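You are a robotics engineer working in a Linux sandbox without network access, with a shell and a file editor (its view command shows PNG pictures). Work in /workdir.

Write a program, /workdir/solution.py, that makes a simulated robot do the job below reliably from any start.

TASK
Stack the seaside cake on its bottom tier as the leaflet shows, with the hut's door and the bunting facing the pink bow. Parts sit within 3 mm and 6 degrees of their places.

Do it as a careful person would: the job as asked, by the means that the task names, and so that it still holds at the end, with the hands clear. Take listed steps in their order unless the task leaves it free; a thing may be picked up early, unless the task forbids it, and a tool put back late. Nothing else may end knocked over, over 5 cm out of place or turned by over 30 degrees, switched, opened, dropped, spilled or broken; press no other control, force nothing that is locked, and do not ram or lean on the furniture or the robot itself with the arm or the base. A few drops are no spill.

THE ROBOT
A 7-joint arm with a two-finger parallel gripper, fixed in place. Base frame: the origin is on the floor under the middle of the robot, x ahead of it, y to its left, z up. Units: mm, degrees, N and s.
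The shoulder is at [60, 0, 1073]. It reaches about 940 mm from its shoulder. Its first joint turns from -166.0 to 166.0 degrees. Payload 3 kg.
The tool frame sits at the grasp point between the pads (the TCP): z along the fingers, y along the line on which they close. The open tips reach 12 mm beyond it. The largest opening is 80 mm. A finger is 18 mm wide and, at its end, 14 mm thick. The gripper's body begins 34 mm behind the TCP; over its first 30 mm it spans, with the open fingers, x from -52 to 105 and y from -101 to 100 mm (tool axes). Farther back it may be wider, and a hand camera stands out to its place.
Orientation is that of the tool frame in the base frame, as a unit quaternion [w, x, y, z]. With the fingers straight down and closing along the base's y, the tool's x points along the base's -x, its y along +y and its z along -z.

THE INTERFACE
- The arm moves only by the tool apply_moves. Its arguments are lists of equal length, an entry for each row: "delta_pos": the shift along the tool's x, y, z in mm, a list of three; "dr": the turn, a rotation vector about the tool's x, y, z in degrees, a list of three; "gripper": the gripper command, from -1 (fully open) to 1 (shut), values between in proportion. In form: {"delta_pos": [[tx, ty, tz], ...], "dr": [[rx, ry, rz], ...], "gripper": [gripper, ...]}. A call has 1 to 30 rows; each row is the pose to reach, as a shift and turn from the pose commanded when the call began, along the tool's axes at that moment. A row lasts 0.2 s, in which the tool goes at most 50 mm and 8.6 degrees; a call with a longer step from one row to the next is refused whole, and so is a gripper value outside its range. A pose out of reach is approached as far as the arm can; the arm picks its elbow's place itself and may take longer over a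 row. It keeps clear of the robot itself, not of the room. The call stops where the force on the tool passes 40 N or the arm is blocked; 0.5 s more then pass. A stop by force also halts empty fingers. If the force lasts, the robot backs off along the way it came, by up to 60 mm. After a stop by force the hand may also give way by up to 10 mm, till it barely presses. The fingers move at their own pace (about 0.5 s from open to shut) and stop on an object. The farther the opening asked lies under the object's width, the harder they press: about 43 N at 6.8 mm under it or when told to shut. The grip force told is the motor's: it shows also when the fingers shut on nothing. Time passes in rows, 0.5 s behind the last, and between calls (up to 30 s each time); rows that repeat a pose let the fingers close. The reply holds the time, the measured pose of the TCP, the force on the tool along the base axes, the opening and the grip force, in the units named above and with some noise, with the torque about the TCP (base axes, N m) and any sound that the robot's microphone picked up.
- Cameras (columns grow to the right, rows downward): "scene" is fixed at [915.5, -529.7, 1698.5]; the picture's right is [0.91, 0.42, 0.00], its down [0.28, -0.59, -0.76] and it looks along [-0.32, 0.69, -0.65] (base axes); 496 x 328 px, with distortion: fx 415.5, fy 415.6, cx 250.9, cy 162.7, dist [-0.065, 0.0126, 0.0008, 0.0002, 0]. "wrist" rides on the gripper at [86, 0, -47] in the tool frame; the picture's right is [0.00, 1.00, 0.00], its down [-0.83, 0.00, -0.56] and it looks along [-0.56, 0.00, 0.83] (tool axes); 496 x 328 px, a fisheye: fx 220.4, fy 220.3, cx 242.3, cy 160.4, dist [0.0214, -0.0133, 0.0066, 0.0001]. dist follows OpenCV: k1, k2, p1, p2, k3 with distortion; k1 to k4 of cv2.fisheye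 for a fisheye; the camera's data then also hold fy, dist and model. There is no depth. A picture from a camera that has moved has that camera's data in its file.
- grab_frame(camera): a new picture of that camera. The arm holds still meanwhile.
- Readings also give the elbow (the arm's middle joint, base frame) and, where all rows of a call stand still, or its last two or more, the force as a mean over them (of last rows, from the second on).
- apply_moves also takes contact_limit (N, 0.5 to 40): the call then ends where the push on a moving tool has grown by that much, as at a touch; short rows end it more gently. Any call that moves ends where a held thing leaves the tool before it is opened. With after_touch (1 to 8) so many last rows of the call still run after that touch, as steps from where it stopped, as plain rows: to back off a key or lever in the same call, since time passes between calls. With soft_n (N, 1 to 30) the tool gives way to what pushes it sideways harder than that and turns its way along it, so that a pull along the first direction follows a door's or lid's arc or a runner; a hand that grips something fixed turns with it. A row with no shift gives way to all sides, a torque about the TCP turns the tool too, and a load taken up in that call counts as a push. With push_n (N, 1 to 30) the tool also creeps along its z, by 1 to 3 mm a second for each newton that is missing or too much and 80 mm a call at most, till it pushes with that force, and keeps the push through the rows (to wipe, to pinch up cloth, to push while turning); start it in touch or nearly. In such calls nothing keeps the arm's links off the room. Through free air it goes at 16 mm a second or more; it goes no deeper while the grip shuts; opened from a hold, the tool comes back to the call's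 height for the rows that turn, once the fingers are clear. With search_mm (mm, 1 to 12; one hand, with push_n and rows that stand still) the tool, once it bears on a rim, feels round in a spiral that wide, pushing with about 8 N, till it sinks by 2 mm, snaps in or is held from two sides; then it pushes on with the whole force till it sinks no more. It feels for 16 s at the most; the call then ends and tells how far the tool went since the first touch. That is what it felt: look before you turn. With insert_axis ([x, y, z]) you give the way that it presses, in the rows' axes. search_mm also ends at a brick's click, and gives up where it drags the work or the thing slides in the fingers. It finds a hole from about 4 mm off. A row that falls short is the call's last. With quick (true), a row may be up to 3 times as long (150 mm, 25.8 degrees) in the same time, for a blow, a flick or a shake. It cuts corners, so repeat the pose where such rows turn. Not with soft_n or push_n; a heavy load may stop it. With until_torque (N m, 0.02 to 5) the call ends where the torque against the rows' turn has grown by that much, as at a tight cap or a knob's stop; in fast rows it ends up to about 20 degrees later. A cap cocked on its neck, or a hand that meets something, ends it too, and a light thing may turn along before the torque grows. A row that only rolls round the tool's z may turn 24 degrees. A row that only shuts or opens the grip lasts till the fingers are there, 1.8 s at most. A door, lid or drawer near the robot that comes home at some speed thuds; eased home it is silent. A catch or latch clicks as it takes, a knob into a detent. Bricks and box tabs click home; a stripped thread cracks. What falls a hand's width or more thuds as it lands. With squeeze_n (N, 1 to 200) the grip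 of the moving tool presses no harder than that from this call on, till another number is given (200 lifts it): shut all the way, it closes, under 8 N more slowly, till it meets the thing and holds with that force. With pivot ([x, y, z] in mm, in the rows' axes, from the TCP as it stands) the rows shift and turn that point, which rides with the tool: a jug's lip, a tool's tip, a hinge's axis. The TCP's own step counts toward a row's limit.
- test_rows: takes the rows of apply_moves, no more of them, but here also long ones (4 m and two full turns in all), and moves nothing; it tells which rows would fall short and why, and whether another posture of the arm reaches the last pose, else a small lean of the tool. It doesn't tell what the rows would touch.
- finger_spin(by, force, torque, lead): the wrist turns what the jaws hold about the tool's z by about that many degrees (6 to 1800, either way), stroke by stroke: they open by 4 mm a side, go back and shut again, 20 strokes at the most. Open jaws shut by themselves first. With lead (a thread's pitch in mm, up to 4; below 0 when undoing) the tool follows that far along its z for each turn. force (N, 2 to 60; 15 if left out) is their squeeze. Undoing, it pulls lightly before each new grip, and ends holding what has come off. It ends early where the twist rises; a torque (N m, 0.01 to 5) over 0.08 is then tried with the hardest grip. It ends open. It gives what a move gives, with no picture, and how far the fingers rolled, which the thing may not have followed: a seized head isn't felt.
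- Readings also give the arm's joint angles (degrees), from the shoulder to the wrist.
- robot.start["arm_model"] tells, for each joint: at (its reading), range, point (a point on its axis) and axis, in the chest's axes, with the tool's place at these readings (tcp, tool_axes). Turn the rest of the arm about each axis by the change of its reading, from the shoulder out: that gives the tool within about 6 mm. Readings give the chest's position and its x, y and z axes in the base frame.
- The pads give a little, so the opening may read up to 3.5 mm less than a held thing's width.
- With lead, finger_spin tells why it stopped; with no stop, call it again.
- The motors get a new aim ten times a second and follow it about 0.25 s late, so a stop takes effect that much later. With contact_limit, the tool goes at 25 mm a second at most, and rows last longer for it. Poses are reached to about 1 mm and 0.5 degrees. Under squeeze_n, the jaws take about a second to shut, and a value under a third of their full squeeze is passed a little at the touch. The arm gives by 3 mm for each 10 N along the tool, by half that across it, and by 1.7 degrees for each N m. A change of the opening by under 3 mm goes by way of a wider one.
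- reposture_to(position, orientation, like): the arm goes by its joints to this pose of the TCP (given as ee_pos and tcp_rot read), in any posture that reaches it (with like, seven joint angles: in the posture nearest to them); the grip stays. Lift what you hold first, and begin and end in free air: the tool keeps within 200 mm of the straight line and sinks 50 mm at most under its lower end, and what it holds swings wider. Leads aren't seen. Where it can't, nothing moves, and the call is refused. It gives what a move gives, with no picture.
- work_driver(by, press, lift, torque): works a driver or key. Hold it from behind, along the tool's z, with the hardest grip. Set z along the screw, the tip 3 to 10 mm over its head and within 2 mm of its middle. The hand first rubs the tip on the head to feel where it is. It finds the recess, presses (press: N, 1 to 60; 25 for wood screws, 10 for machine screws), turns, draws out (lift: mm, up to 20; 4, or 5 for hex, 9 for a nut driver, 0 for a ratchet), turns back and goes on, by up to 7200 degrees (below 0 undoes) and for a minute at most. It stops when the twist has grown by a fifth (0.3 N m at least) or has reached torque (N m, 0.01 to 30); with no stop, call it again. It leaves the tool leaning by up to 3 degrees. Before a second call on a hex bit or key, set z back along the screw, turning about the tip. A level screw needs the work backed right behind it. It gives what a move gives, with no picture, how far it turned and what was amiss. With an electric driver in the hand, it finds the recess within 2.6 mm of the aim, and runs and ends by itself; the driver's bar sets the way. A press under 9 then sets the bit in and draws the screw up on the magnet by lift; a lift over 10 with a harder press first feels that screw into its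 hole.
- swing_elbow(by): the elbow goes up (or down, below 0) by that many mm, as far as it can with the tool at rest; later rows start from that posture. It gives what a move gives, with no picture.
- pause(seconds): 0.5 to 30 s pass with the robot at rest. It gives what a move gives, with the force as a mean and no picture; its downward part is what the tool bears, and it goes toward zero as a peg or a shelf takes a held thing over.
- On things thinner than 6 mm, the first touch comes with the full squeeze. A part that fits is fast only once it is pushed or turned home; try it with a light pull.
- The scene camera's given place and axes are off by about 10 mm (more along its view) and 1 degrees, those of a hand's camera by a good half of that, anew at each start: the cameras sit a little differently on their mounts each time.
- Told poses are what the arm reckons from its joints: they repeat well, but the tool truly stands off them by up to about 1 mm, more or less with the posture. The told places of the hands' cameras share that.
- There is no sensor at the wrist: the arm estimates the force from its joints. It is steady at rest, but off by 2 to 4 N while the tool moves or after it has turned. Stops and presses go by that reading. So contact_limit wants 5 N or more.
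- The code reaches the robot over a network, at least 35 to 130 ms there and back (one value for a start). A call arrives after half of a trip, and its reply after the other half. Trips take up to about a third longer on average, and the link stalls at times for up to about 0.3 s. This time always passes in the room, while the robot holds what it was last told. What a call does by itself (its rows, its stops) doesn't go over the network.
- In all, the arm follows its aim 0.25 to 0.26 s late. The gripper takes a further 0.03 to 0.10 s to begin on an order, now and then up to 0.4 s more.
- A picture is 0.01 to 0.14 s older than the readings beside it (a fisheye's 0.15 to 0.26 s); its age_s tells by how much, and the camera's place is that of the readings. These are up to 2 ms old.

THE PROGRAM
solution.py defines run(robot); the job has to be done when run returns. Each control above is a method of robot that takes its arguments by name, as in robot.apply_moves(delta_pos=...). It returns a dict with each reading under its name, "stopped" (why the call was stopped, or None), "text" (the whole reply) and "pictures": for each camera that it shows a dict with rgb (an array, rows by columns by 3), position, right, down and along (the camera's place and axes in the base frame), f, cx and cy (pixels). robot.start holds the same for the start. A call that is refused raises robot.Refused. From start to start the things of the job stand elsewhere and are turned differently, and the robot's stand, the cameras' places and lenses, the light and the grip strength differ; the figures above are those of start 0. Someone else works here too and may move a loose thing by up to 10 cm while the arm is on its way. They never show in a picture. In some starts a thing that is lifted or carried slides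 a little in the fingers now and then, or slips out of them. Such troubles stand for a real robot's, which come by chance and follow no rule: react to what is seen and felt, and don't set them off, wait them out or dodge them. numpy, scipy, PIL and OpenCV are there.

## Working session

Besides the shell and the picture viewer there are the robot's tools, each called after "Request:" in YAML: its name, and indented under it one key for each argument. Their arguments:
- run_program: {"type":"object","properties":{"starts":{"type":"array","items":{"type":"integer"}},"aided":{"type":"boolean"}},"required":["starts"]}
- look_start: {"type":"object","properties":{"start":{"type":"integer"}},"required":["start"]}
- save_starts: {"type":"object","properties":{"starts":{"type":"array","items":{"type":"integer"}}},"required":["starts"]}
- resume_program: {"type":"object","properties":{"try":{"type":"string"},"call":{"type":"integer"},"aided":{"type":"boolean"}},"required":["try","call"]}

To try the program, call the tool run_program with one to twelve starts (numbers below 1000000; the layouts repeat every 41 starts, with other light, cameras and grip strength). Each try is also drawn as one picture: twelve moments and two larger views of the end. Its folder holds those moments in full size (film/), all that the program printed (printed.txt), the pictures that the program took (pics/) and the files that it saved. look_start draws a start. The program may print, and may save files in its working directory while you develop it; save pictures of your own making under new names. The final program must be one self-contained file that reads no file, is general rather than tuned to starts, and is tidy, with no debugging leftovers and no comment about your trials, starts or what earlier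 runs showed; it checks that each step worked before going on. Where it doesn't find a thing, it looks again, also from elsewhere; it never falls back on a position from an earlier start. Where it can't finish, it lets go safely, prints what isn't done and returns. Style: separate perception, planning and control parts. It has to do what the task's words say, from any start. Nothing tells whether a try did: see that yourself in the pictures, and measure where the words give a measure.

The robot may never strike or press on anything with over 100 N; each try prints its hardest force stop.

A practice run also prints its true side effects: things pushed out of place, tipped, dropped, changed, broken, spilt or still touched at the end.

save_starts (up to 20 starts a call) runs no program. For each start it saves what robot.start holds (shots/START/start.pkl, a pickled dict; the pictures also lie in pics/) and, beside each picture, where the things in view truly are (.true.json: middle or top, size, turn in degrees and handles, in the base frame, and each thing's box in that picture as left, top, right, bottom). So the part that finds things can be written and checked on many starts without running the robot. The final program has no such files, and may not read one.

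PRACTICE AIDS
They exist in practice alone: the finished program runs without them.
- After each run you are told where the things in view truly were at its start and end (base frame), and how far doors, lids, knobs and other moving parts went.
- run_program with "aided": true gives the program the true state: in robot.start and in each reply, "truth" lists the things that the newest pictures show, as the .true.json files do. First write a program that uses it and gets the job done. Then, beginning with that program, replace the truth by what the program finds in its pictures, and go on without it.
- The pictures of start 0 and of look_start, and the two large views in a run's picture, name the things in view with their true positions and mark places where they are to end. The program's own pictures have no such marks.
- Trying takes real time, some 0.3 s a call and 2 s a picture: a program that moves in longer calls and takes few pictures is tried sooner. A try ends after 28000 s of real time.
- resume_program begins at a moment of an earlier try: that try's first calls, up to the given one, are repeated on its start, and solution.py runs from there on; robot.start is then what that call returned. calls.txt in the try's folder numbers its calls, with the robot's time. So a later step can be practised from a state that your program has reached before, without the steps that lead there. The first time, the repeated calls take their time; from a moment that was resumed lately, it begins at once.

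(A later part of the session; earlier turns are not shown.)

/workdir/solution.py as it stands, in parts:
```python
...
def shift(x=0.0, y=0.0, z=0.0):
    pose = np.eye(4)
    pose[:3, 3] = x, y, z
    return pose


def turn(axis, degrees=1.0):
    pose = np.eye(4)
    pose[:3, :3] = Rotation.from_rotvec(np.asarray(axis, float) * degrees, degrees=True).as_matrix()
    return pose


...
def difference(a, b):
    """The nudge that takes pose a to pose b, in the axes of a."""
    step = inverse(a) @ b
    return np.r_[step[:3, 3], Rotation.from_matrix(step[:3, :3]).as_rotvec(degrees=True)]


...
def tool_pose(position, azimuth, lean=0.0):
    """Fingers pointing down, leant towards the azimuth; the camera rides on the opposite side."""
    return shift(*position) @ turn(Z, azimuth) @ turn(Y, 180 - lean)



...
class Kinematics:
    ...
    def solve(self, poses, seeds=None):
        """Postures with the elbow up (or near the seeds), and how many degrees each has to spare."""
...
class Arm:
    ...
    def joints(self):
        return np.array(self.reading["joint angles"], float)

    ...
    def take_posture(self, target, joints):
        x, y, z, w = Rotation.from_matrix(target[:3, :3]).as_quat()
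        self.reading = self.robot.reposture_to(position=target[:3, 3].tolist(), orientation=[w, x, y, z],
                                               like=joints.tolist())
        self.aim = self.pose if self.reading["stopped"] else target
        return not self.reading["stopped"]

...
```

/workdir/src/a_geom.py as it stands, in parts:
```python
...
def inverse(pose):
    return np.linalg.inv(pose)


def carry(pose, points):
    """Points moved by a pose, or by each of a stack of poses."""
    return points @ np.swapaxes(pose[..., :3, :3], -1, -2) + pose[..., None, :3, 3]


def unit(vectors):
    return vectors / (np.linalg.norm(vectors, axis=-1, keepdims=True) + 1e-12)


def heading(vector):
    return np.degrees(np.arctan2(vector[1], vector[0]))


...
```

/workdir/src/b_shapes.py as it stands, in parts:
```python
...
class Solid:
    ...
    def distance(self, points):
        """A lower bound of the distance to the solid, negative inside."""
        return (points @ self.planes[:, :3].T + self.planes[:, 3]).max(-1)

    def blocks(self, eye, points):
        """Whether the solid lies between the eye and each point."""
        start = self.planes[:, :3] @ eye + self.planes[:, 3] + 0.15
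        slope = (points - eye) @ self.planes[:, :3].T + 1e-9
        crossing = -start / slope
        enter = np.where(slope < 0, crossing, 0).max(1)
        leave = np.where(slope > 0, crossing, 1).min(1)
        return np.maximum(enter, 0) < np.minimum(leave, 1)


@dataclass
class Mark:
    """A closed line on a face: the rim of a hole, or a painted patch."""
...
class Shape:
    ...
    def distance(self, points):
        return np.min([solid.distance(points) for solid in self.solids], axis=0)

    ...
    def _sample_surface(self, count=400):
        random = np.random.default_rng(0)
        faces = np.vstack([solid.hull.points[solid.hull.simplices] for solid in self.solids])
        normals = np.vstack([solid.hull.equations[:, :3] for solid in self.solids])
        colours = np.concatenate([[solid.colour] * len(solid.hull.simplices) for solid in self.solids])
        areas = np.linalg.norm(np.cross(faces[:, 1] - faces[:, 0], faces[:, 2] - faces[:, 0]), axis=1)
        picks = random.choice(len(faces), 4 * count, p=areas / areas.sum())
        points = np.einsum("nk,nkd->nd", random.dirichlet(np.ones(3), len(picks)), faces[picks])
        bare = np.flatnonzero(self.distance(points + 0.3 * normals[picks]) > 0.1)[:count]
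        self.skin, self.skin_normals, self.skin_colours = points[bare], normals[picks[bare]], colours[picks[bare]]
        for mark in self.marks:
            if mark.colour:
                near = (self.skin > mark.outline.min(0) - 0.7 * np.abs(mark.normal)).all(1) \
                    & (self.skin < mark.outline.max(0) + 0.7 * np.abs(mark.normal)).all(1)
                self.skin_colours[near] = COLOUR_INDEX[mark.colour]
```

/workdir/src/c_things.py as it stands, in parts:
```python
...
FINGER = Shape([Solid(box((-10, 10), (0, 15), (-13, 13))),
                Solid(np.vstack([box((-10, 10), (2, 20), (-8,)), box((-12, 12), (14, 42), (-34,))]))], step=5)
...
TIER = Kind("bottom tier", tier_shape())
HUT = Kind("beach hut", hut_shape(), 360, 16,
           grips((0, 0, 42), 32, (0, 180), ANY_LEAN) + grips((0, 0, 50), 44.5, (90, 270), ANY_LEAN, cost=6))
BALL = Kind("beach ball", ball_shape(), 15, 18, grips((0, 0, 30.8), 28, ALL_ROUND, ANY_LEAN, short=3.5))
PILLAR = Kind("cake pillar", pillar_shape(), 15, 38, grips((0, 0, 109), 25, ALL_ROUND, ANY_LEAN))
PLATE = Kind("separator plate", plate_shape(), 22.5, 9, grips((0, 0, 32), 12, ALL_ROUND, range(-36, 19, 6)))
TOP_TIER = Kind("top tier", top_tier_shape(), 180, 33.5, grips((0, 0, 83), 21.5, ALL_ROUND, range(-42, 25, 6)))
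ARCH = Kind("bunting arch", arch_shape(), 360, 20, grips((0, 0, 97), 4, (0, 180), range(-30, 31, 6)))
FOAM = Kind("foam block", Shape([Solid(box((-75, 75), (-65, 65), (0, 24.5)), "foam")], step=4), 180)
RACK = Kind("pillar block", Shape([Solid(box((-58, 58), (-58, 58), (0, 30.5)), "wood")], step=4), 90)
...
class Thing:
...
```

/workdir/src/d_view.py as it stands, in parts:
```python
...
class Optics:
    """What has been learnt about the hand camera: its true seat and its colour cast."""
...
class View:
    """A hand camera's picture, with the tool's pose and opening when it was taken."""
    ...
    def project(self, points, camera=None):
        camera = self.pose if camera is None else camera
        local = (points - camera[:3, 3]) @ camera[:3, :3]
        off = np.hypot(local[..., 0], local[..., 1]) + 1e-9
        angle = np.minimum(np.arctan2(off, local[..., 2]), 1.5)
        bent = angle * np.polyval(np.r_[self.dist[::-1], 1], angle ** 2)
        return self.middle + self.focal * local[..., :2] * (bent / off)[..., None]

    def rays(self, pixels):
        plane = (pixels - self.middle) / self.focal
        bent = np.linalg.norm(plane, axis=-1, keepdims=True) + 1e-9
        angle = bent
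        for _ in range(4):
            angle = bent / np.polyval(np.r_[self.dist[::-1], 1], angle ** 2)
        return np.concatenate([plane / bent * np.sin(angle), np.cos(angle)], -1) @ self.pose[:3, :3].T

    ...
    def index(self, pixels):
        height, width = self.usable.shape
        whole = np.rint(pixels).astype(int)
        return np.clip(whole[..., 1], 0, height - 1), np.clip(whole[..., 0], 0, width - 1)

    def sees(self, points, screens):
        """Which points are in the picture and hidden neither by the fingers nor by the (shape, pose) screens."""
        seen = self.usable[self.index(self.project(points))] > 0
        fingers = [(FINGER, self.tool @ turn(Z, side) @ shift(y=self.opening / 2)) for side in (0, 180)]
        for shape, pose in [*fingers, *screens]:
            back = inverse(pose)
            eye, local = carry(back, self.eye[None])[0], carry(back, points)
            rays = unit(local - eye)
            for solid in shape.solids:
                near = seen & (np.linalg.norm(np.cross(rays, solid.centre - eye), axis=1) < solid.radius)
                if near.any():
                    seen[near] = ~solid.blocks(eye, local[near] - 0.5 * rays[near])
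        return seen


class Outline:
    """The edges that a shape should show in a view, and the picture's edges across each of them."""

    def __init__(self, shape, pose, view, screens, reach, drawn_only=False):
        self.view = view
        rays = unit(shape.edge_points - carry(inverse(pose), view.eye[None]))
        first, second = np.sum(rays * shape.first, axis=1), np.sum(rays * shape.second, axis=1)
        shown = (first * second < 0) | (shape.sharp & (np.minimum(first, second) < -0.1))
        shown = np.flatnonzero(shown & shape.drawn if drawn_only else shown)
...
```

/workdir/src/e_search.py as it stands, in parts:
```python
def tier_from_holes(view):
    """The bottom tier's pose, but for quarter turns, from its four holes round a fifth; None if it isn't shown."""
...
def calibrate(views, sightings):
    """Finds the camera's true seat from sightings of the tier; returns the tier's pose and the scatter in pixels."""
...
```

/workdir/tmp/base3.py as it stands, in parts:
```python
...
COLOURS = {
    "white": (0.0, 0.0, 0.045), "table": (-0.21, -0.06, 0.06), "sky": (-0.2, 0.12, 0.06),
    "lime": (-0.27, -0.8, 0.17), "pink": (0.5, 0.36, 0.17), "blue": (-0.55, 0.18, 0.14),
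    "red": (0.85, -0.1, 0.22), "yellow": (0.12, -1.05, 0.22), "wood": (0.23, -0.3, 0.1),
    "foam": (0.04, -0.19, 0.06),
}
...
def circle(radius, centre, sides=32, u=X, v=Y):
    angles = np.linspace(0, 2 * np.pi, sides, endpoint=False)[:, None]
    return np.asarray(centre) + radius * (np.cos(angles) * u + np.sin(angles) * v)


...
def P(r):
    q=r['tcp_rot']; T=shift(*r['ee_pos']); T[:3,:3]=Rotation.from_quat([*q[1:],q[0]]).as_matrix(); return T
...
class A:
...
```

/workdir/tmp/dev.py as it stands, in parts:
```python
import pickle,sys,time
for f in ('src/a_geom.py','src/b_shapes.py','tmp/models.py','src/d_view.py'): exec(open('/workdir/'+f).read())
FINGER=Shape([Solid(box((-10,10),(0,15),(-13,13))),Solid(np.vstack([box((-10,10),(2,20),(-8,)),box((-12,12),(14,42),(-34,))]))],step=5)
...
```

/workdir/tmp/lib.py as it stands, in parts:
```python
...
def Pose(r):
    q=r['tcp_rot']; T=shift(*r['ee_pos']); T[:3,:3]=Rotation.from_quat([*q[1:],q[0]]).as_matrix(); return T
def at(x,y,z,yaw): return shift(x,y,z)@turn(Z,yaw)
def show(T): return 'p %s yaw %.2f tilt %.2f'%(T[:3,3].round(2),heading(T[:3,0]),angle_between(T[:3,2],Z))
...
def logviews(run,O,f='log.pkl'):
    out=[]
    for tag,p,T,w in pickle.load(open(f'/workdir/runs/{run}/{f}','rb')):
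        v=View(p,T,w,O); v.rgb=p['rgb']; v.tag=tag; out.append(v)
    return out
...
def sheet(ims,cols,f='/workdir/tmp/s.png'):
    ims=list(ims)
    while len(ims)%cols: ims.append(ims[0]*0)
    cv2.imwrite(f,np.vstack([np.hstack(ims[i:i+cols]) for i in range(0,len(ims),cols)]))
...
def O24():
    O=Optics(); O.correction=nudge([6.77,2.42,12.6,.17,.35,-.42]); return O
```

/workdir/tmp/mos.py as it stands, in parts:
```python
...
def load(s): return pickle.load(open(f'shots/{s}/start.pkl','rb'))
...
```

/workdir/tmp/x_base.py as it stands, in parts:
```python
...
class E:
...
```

View /workdir/tmp/s.png

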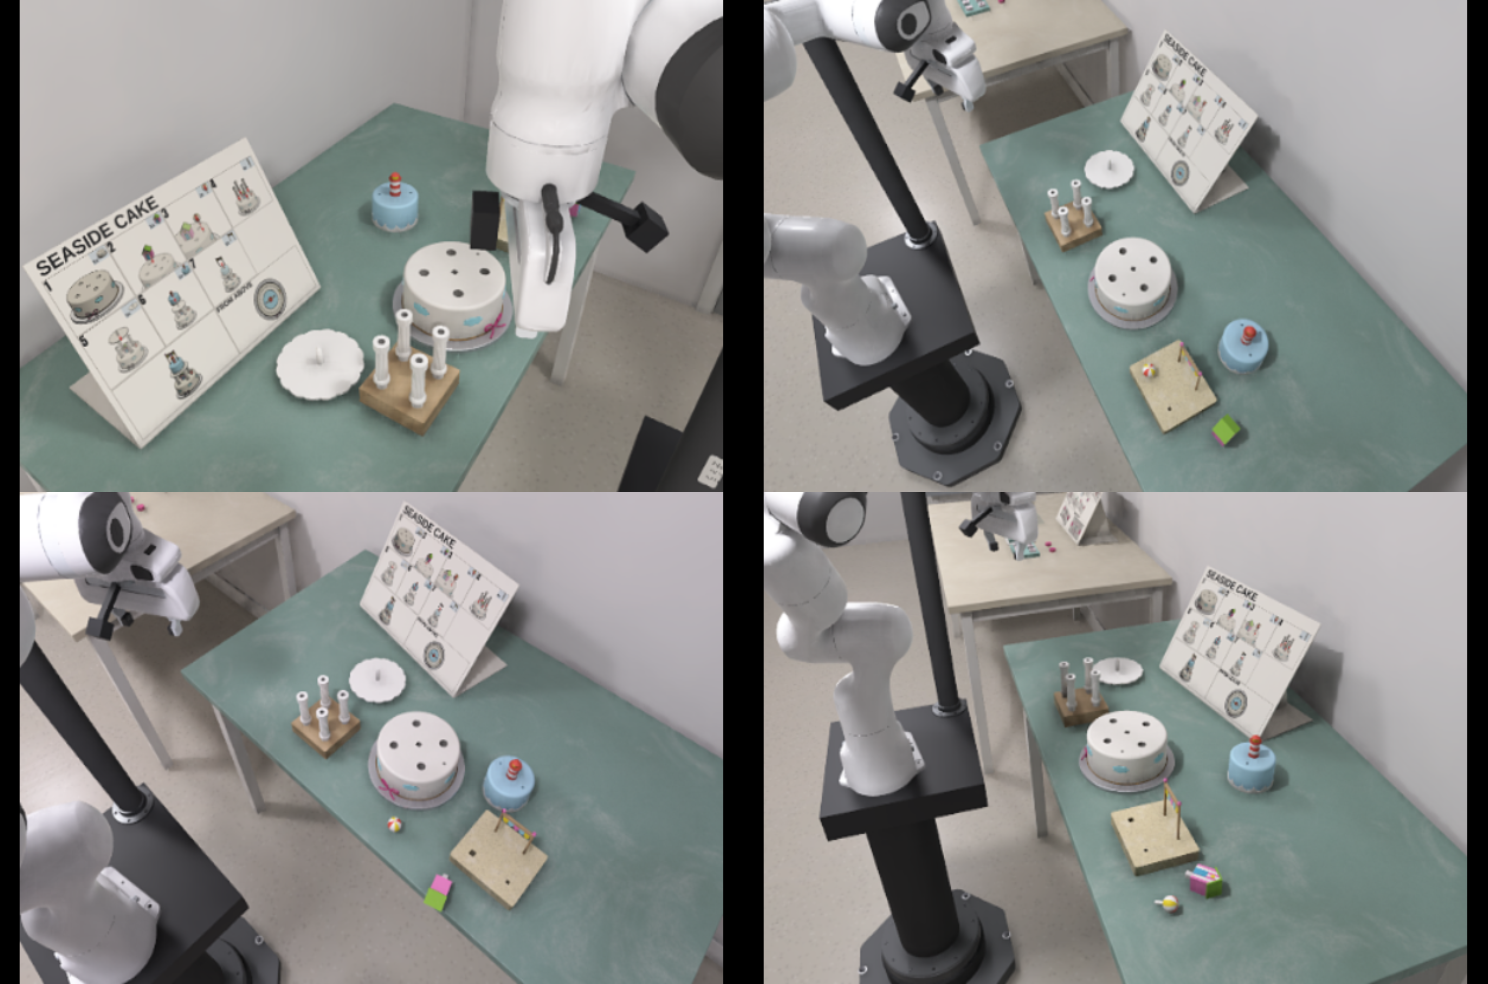

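```bash
cd /workdir; python3 - <<'E'
import cv2,numpy as np,glob
ims=[cv2.resize(cv2.imread(f'/workdir/shots/{s}/pics/000_scene.png'),(496,328),interpolation=cv2.INTER_CUBIC) for s in (1,12,13,14,15,17,20,23,27,28,30,34)]
cv2.imwrite('/workdir/tmp/s.png',np.vstack([np.hstack(ims[i:i+3]) for i in range(0,12,3)]))
E
cat > tmp/x10.py <<'E'
def run(robot):
    e=E(robot,[]); a=e.a; sh=e.P.kinematics.shoulder; K=e.P.kinematics
    for r,z in ((400,1133),(500,1133),(600,1000),(450,900),(690,800)):
      for az in (95,105,112,120):
        T=tool_pose([*(sh+r*turn(Z,az)[:3,0])[:2],z],az); d=difference(a.aim,T)
        t=robot.test_rows(delta_pos=[d[:3].tolist()],dr=[d[3:].tolist()],gripper=[-1]); q=K.solve(T[None])[0][0]
        try: a.take_posture(shift(z=max(0,1000-z))@T,K.solve((shift(z=max(0,1000-z))@T)[None])[0][0]); m=(a.joints.round(),a.reading['elbow'])
        except robot.Refused as x: m='REFUSED'
        print(r,z,az,q.round()[:4],t['text'][:150].replace('\n',' '),m)
E
cat src/[a-g]_*.py tmp/x_base.py tmp/x10.py > solution.py
```

```text
(no output)
```

View /workdir/tmp/s.png

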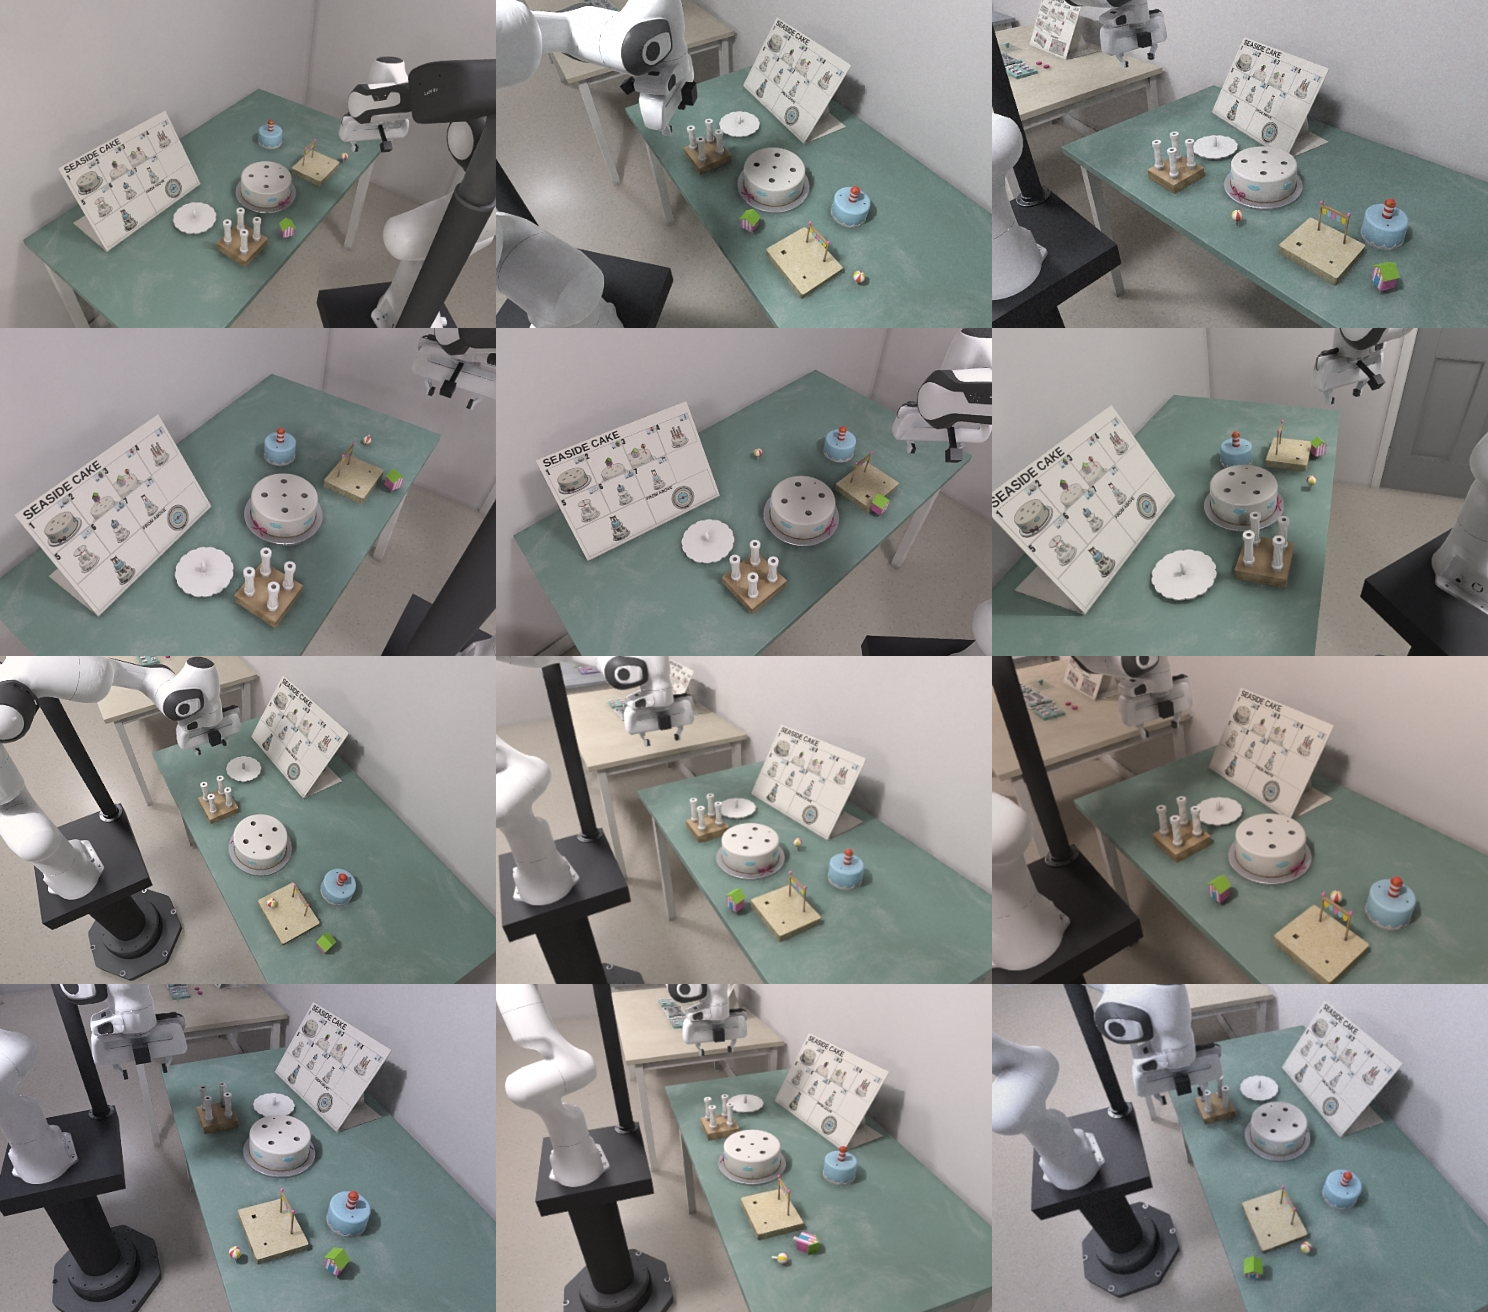

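Request:
run_program:
  starts: [30]
  aided: true

```text
start 30: the program ran to its end; ended at 26 s after 40 calls; force stops 0; side effects: none; picture: runs/017_start30/film.png
truly, at the start (base frame, mm): bottom tier middle [191.0, 539.0, 780.0], turned -28.0 degrees; cake pillar middle [-77.0, 463.0, 801.0], turned 0.0 degrees; cake pillar middle [-13.0, 463.0, 801.0], turned 0.0 degrees; cake pillar middle [-77.0, 527.0, 801.0], turned 0.0 degrees; cake pillar middle [-13.0, 527.0, 801.0], turned 0.0 degrees; separator plate middle [-190.0, 642.0, 763.0], turned -86.0 degrees; top tier middle [331.0, 782.0, 796.0], turned -51.0 degrees; beach hut middle [571.0, 554.0, 757.0], turned -47.0 degrees; beach ball middle [590.0, 474.0, 750.0], turned 89.0 degrees; bunting arch middle [435.0, 546.0, 799.0], turned 0.0 degrees
truly, at the end (base frame, mm): bottom tier middle [191.0, 539.0, 780.0], turned -28.0 degrees; cake pillar middle [-77.0, 463.0, 801.0], turned 0.0 degrees; cake pillar middle [-13.0, 463.0, 801.0], turned 0.0 degrees; cake pillar middle [-77.0, 527.0, 801.0], turned 0.0 degrees; cake pillar middle [-13.0, 527.0, 801.0], turned 0.0 degrees; separator plate middle [-190.0, 642.0, 763.0], turned -86.0 degrees; top tier middle [331.0, 782.0, 796.0], turned -51.0 degrees; beach hut middle [571.0, 554.0, 757.0], turned -47.0 degrees; beach ball middle [590.0, 474.0, 750.0], turned 89.0 degrees; bunting arch middle [435.0, 546.0, 799.0], turned 0.0 degrees
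-1.]), [60.0, -78.1, 1390.0])
400 1133 105 [105. -28.   0. 138.] every row is in reach (array([102., -28.,   3., 138.,   1.,  70.,  -1.]), [72.1, -78.0, 1390.1])
400 1133 112 [112. -28.   0. 138.] every row is in reach REFUSED
400 1133 120 [120. -28.   0. 138.] would fall short: row 1 (row 1: the arm would meet the robot's body; short by 23.0 mm and 3.0 degrees; another posture of the arm reaches the last pos REFUSED
500 1133 95 [ 95. -10.   0. 121.] every row is in reach (array([ 95., -10.,  -0., 121.,   0.,  69.,  -0.]), [57.9, 23.8, 1399.1])
500 1133 105 [105. -10.   0. 121.] every row is in reach (array([ 99., -10.,   6., 121.,   1.,  69.,  -1.]), [48.1, 20.9, 1399.0])
500 1133 112 [112. -10.   0. 121.] every row is in reach (array([111., -10.,   1., 121.,   0.,  69.,   0.]), [50.0, 21.9, 1399.0])
500 1133 120 [120. -10.   0. 121.] every row is in reach REFUSED
600 1000 95 [ 95.  13.   0. 112.] every row is in reach (array([ 95.,  13.,  -0., 112.,   0.,  55.,  -1.]), [46.9, 152.0, 1362.1])
600 1000 105 [105.  13.   0. 112.] every row is in reach (array([100.,  13.,   6., 112.,  -2.,  55.,   1.]), [26.1, 148.0, 1362.1])
600 1000 112 [112.  13.   0. 112.] every row is in reach (array([111.,  13.,   1., 112.,  -0.,  55.,   0.]), [3.8, 141.1, 1362.0])
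600 1000 120 [120.  13.   0. 112.] every row is in reach (array([114.,  13.,   6., 112.,  -2.,  55.,   1.]), [-10.1, 135.1, 1362.0])
450 900 95 [ 95.   1.   0. 147.] every row is in reach (array([ 93., -11.,   2., 142.,   1.,  49.,  -0.]), [56.0, 20.0, 1399.1])
450 900 105 [105.   1.   0. 147.] every row is in reach (array([102., -11.,   3., 142.,   1.,  49.,  -0.]), [52.0, 18.0, 1398.9])
450 900 112 [112.   1.   0. 147.] every row is in reach (array([110., -11.,   2., 142.,   0.,  49.,  -0.]), [51.1, 17.0, 1398.9])
450 900 120 [120.   1.   0. 147.] would fall short: row 1 (row 1: the arm would meet the robot's body; short by 39.0 mm and 3.0 degrees; another posture of the arm reaches the last pos REFUSED
690 800 95 [95. 45.  0. 92.] every row is in reach (array([94., 28.,  2., 89., -1., 62.,  0.]), [44.1, 222.0, 1311.9])
690 800 105 [105.  45.   0.  92.] every row is in reach (array([104.,  28.,   2.,  89.,  -1.,  63.,   0.]), [5.1, 217.0, 1310.9])
690 800 112 [112.  45.   0.  92.] every row is in reach (array([110.,  29.,   3.,  89.,  -2.,  63.,   1.]), [-19.0, 209.2, 1310.9])
690 800 120 [120.  45.   0.  92.] every row is in reach (array([118.,  28.,   2.,  89.,  -2.,  62.,   1.]), [-48.0, 195.1, 1311.9])
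```

```bash
cd /workdir; python3 - <<'E'
import pickle,numpy as np,cv2
for s,px in ((20,(112,158)),(30,(131,144)),(23,(94,180)),(28,(104,131)),(34,(128,129)),(27,(68,200))):
    p=pickle.load(open(f'shots/{s}/start.pkl','rb'))['pictures']['scene']
    K=np.array([[p['f'],0,p['cx']],[0,p['fy'],p['cy']],[0,0,1]]); u=cv2.undistortPoints(np.array([[px]],float),K,np.array(p['dist']))[0,0]
    r=u[0]*np.array(p['right'])+u[1]*np.array(p['down'])+np.array(p['along']); e=np.array(p['position']); print(s,(e+r*(745-e[2])/r[2]).round(), ((745-e[2])/r[2]/p['f']*18).round())
E
```

```text
20 [-121.  157.  745.] 67.0
30 [-115.  194.  745.] 65.0
23 [-126.  176.  745.] 61.0
28 [-141.  180.  745.] 62.0
34 [-142.  176.  745.] 65.0
27 [-166.  161.  745.] 49.0
```

```bash
cd /workdir; python3 - <<'E'
import re
s=open('src/b_shapes.py').read()
old=s[s.index('    def blocks(self, eye, points):'):s.index('@dataclass\nclass Mark')]
new='''    def hits(self, eye, rays):
        """How far from the eye each ray enters the solid; infinite for those that pass it."""
        depths = np.full(len(rays), np.inf)
        towards = self.centre - eye
        near = np.flatnonzero(np.maximum(rays @ towards, 0) ** 2 >= towards @ towards - self.radius ** 2)
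        if len(near):
            slope = rays[near] @ self.planes[:, :3].T + 1e-9
            crossing = -(self.planes[:, :3] @ eye + self.planes[:, 3] + 0.15) / slope
            enter, leave = np.where(slope < 0, crossing, 0).max(1), np.where(slope > 0, crossing, np.inf).min(1)
            depths[near] = np.where(enter < leave, enter, np.inf)
        return depths


'''
s=s.replace(old,new)
s=s.replace('''        bare = np.flatnonzero(self.distance(points + 0.3 * normals[picks]) > 0.1)[:count]
''','''        bare = np.flatnonzero(self.distance(points + 0.3 * normals[picks]) > 0.1)[:count]
''')
open('src/b_shapes.py','w').write(s)
s=open('src/d_view.py').read()
old=s[s.index('    def sees(self, points, screens):'):s.index('class Outline')]
new='''    def cast_rays(self, rays, screens):
        """How far the rays go till they meet the fingers or the (shape, pose) screens, and the colours they meet."""
        depths, colours = np.full(len(rays), np.inf), np.full(len(rays), -1)
        fingers = [(FINGER, self.tool @ turn(Z, side) @ shift(y=self.opening / 2)) for side in (0, 180)]
        for shape, pose in [*fingers, *screens]:
            eye, local = (self.eye - pose[:3, 3]) @ pose[:3, :3], rays @ pose[:3, :3]
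            for solid in shape.solids:
                hits = solid.hits(eye, local)
                colours[hits < depths] = solid.colour
                depths = np.minimum(depths, hits)
        return depths, colours

    def sees(self, points, screens):
        """Which points are in the picture and not hidden."""
        depths, _ = self.cast_rays(unit(points - self.eye), screens)
        return (self.usable[self.index(self.project(points))] > 0) & (depths > np.linalg.norm(points - self.eye, axis=1) - 0.5)


'''
s=s.replace(old,new)
open('src/d_view.py','w').write(s)
E
cat >> tmp/lib.py <<'E'
def picviews(run,O,names=None):
    out=[]; st=pickle.load(open('/workdir/shots/%d/start.pkl'%(int(run.split('start')[1])%41),'rb')); v=View(st['pictures']['wrist'],Pose(st),80,O); M=inverse(v.tool)@v.told
    for f in sorted(glob.glob(f'/workdir/runs/{run}/pics/*wrist.json')):
        p=json.load(open(f)); p['rgb']=cv2.imread(f[:-4]+'png')[:,:,::-1].copy(); v=View(p,np.eye(4),80,O); v.tool=v.told@inverse(M); v.rgb=p['rgb']; out.append(v)
    return out
def truth0(n):
    T={}
    for c in ('scene','wrist'):
        for t in json.load(open(f'/workdir/shots/{n%41}/pics/000_{c}.true.json'))['things']: T[(t['name'],tuple(t['centre']))]=t
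    return list(T.values())
E
cat runs/016_start0/pics/006_wrist.json | cut -c1-600; cat > tmp/t7.py <<'E'
exec(open('/workdir/tmp/lib.py').read())
ims=[]
for n in (0,1,2,7,9,31,39):
    O=Optics(); V=picviews(f'016_start{n}',O); t0=time.time(); S=[tier_from_holes(v) for v in V]; t1=time.time()-t0
    ok=[i for i,s in enumerate(S) if s is not None]; T,r=calibrate([V[i] for i in ok],[S[i] for i in ok]); tr=[t for t in truth0(n) if t['name']=='bottom tier'][0]
    print(n,ok,round(t1,1),show(T),tr['centre'],tr['yaw'],round(r,2),difference(np.eye(4),O.correction).round(2))
    if n in (1,31): ims+=[v.rgb[::-1,::-1,::-1] for v in V[1:]]
sheet(ims,2)
E
python3 tmp/t7.py
```

```text
0 [0, 1, 2, 3, 4] 0.6 p [462.6  381.75 743.9 ] yaw 36.20 tilt 0.00 [463.0, 381.0, 780.0] -54.0 0.06 [-0.57  3.96  8.83 -0.09  0.14  0.68]
1 [0, 1, 2, 3, 4] 0.4 p [596.11 301.31 741.76] yaw 34.74 tilt 0.00 [595.0, 303.0, 780.0] -55.0 0.18 [ 6.85  2.86  5.74  0.32 -0.7   0.37]
2 [0, 1, 2, 3, 4] 1.1 p [315.7  570.12 751.  ] yaw -38.96 tilt 0.00 [315.0, 569.0, 780.0] -39.0 0.05 [ 0.89  2.5   5.2   0.15 -0.04  0.5 ]
7 [0, 1, 2, 3, 4] 0.5 p [609.42 168.11 737.85] yaw 30.58 tilt 0.00 [610.0, 169.0, 780.0] -149.0 0.05 [ 2.28 -2.27 -4.19  0.53  0.68 -0.21]
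9 [0, 1, 2, 3, 4] 0.4 p [563.64 377.52 732.16] yaw -20.88 tilt 0.00 [564.0, 377.0, 780.0] 159.0 0.04 [ 4.    4.58  9.26 -0.09 -0.07 -0.61]
31 [0, 1, 2, 3, 4] 0.5 p [680.72 323.13 745.24] yaw 20.70 tilt 0.00 [679.0, 322.0, 780.0] 111.0 0.05 [-0.71  4.18  6.87 -0.04  0.09  0.38]
39 [0, 1, 2, 3, 4] 0.7 p [485.52 391.51 742.16] yaw -35.71 tilt 0.00 [486.0, 391.0, 780.0] -36.0 0.06 [-0.95  1.03  1.23 -0.53 -0.06  0.03]cat: runs/016_start0/pics/006_wrist.json: No such file or directory
```

View /workdir/tmp/s.png

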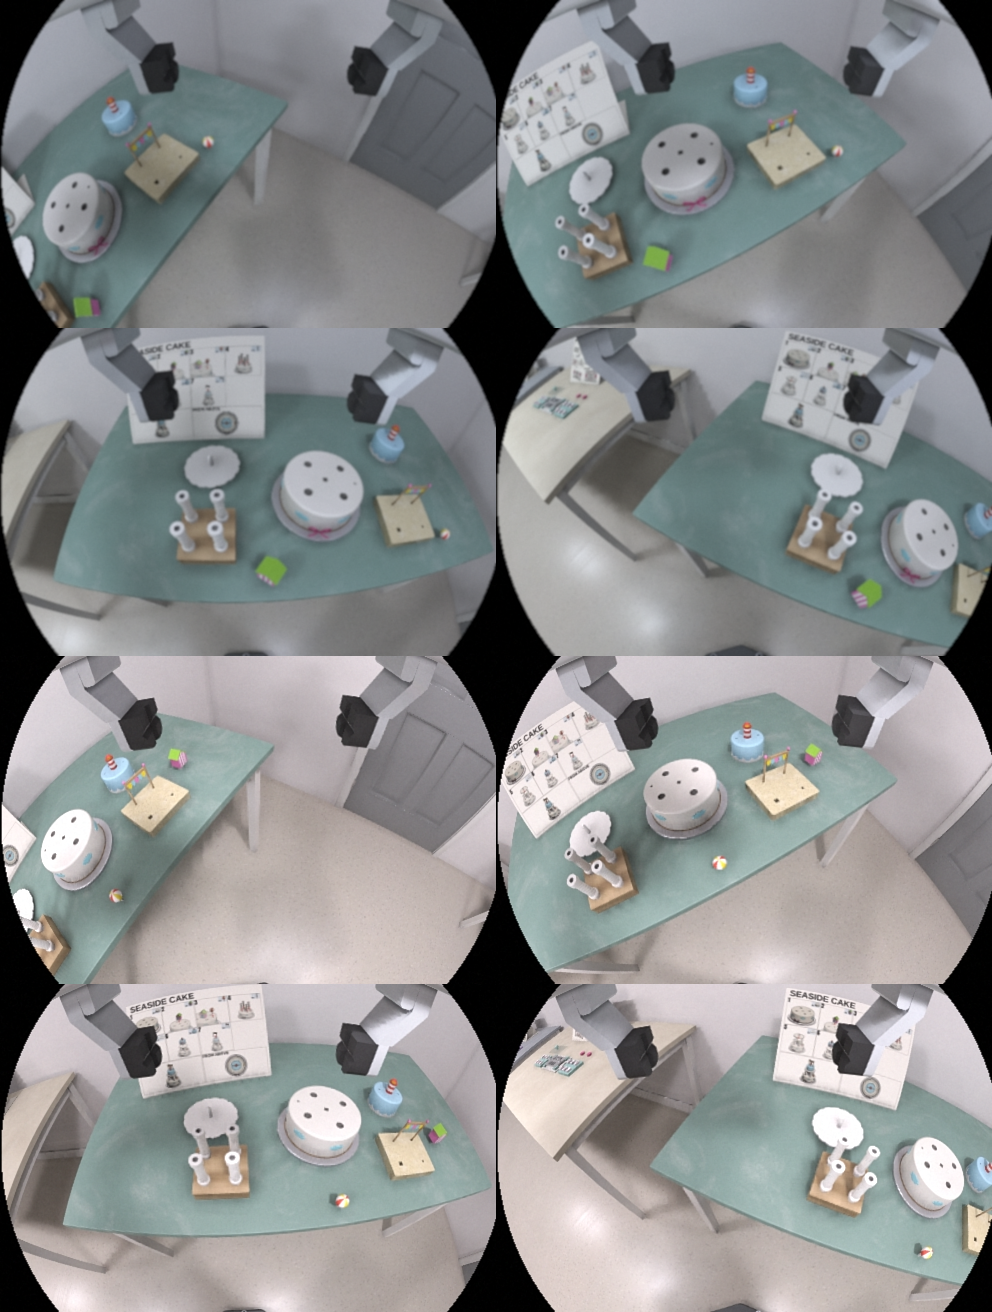

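```bash
cd /workdir; cat >> tmp/lib.py <<'E'
KINDS={k.name:k for k in (TIER,HUT,BALL,PILLAR,PLATE,TOP_TIER,ARCH)}
def truethings(tr,dz=0):
    out=[]
    for t in tr:
        if t['name'] in KINDS and t['tilt']<5:
            out.append(Thing(KINDS[t['name']],at(*t['centre'][:2],t['foot_top_z'][0]+dz,t['yaw'])))
    P=[t.pose for t in out if t.kind is PILLAR]; A=[t.pose for t in out if t.kind is ARCH][0]
    out.append(Thing(RACK,at(*np.mean([p[:2,3] for p in P],0),740+dz,heading(P[0][:3,0])))); out.append(Thing(FOAM,A@shift(y=-38.3,z=-4)))
    return out
E
cat > tmp/t8.py <<'E'
exec(open('/workdir/tmp/lib.py').read())
names=list(COLOURS)
for n in (0,1,2,7,9,31,39):
    O=Optics(); V=picviews(f'016_start{n}',O); S=[tier_from_holes(v) for v in V]; T,r=calibrate(V,S); W=truethings(truth0(n),T[2,3]-740)
    sc=[(t.kind.shape,t.pose) for t in W]; acc={}
    for v in V[1:]:
        px=np.indices((328,496))[::-1].reshape(2,-1).T.astype(float); rays=v.rays(px); d,c=v.cast_rays(rays,sc); c=c.reshape(328,496); d=d.reshape(328,496)
        for i,nm in enumerate(names):
            m=cv2.erode(((c==i)&(d>150)&(v.usable>0)).astype(np.uint8),np.ones((2,2)))>0
            acc.setdefault(nm,[]).append(v.chroma[m])
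        ring=carry(T,circle(135,(0,0,0),100)); acc['table'].append(v.chroma[v.index(v.project(ring[v.sees(ring,sc)]))])
        top=carry(T,circle(25,(0,0,80),30)); acc.setdefault('top',[]).append(v.chroma[v.index(v.project(top))])
    cast=np.median(np.vstack(acc['top']),0)
    print(n,cast.round(2),*['%s %s/%.2f'%(nm,(np.median(np.vstack(acc[nm]),0)-cast).round(2),np.median(np.linalg.norm(np.vstack(acc[nm])-np.median(np.vstack(acc[nm]),0),axis=1))) for nm in names])
E
python3 tmp/t8.py
```

```text
0 [-0.01  0.03] white [-0.  0.]/0.01 table [-0.16 -0.02]/0.01 sky [-0.19  0.1 ]/0.02 lime [-0.28 -0.83]/0.03 pink [0.18 0.13]/0.13 blue [-0.08 -0.01]/0.11 red [ 0.35 -0.07]/0.17 yellow [ 0.16 -0.41]/0.36 wood [ 0.12 -0.18]/0.02 foam [ 0.04 -0.14]/0.01
1 [-0.01  0.03] white [-0.  0.]/0.01 table [-0.18 -0.03]/0.01 sky [-0.21  0.1 ]/0.03 lime [-0.3  -0.83]/0.06 pink [0.14 0.08]/0.12 blue [ 0.02 -0.07]/0.14 red [ 0.16 -0.04]/0.13 yellow [ 0.1  -0.19]/0.19 wood [ 0.11 -0.19]/0.02 foam [ 0.04 -0.14]/0.01
2 [0.   0.02] white [-0.  0.]/0.01 table [-0.17 -0.02]/0.01 sky [-0.2  0.1]/0.01 lime [-0.29 -0.85]/0.03 pink [0.27 0.15]/0.15 blue [-0.14  0.01]/0.07 red [ 0.47 -0.07]/0.19 yellow [ 0.09 -0.58]/0.21 wood [ 0.12 -0.19]/0.03 foam [ 0.04 -0.15]/0.01
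7 [ 0.02 -0.02] white [-0.  0.]/0.01 table [-0.18 -0.02]/0.01 sky [-0.2  0.1]/0.02 lime [-0.26 -0.7 ]/0.10 pink [0.36 0.25]/0.17 blue [-0.02 -0.06]/0.14 red [0.25 0.01]/0.13 yellow [ 0.08 -0.44]/0.13 wood [ 0.11 -0.17]/0.02 foam [ 0.03 -0.14]/0.01
9 [ 0.04 -0.03] white [-0.  0.]/0.01 table [-0.16 -0.03]/0.01 sky [-0.2  0.1]/0.03 lime [-0.28 -0.86]/0.04 pink [0.16 0.11]/0.09 blue [-0.07 -0.04]/0.12 red [ 0.35 -0.08]/0.15 yellow [ 0.11 -0.42]/0.37 wood [ 0.12 -0.2 ]/0.03 foam [ 0.04 -0.15]/0.02
31 [0.03 0.  ] white [0.01 0.  ]/0.02 table [-0.15 -0.03]/0.01 sky [-0.19  0.1 ]/0.02 lime [-0.25 -0.74]/0.10 pink [0.29 0.17]/0.17 blue [-0.06 -0.01]/0.11 red [ 0.2  -0.15]/0.24 yellow [ 0.29 -0.08]/0.34 wood [ 0.13 -0.18]/0.03 foam [ 0.05 -0.14]/0.01
39 [ 0.06 -0.06] white [-0.  0.]/0.01 table [-0.17 -0.04]/0.01 sky [-0.2  0.1]/0.02 lime [nan nan]/nan pink [0.21 0.12]/0.12 blue [-0.05 -0.05]/0.13 red [ 0.27 -0.2 ]/0.27 yellow [ 0.34 -0.12]/0.34 wood [ 0.13 -0.2 ]/0.03 foam [ 0.04 -0.15]/0.02
numpy/_core/fromnumeric.py:3860: RuntimeWarning: Mean of empty slice.
  return _methods._mean(a, axis=axis, dtype=dtype,
numpy/_core/_methods.py:136: RuntimeWarning: invalid value encountered in divide
  ret = um.true_divide(
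numpy/_core/_methods.py:144: RuntimeWarning: invalid value encountered in divide
  ret = ret.dtype.type(ret / rcount)
```

```bash
cd /workdir; cat > tmp/t9.py <<'E'
exec(open('/workdir/tmp/lib.py').read())
O=O24(); V=logviews('010_start24',O)+logviews('011_start24',O)+logviews('012_start24',O)
print([v.tag for v in V])
im=np.zeros((700,700,3),np.uint8)+255
for v in V:
    c=v.chroma.reshape(-1,2); g=v.tones[...,0].ravel(); m=(g>40); c=c[m][::3]; col=v.rgb.reshape(-1,3)[m][::3]
    x=np.clip((c[:,0]*250+300).astype(int),0,699); y=np.clip((-c[:,1]*250+250).astype(int),0,699); im[y,x]=col[:,::-1]
for k in np.arange(-1,1.6,.25): cv2.line(im,(int(k*250+300),0),(int(k*250+300),699),(200,200,200) if k else (0,0,0)); cv2.line(im,(0,int(250+k*250)),(699,int(250+k*250)),(200,200,200) if k else (0,0,0))
cv2.imwrite('tmp/s.png',np.hstack([im,cv2.resize(np.vstack([V[0].rgb,V[1].rgb])[::-1,::-1,::-1],(529,700))]))
E
python3 tmp/t9.py
```

```text
['pre', 'hover', 'in', 'after', 'pre', 'hover', 'in', 'after', 'pre', 'hover', 'in', 'after', 'pre', 'hover', 'in', 'after', 'pre', 'hover', 'in', 'after', 'pre', 'hover', 'in', 'after', 'pre', 'hover', 'in', 'after', 'pre', 'hover', 'in', 'after', 'pre', 'hover', 'in', 'after', 'top', 'top', 'top', 'pre', 'hover', 'in', 'after', 'end', 'end', 'end', 'arch', 'arch', 'arch', 'arch', 'arch', 'tier', 'tier', 'pillars', 'pillars', 'pillars', 'pillars', 'pillars', 'foam']
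```

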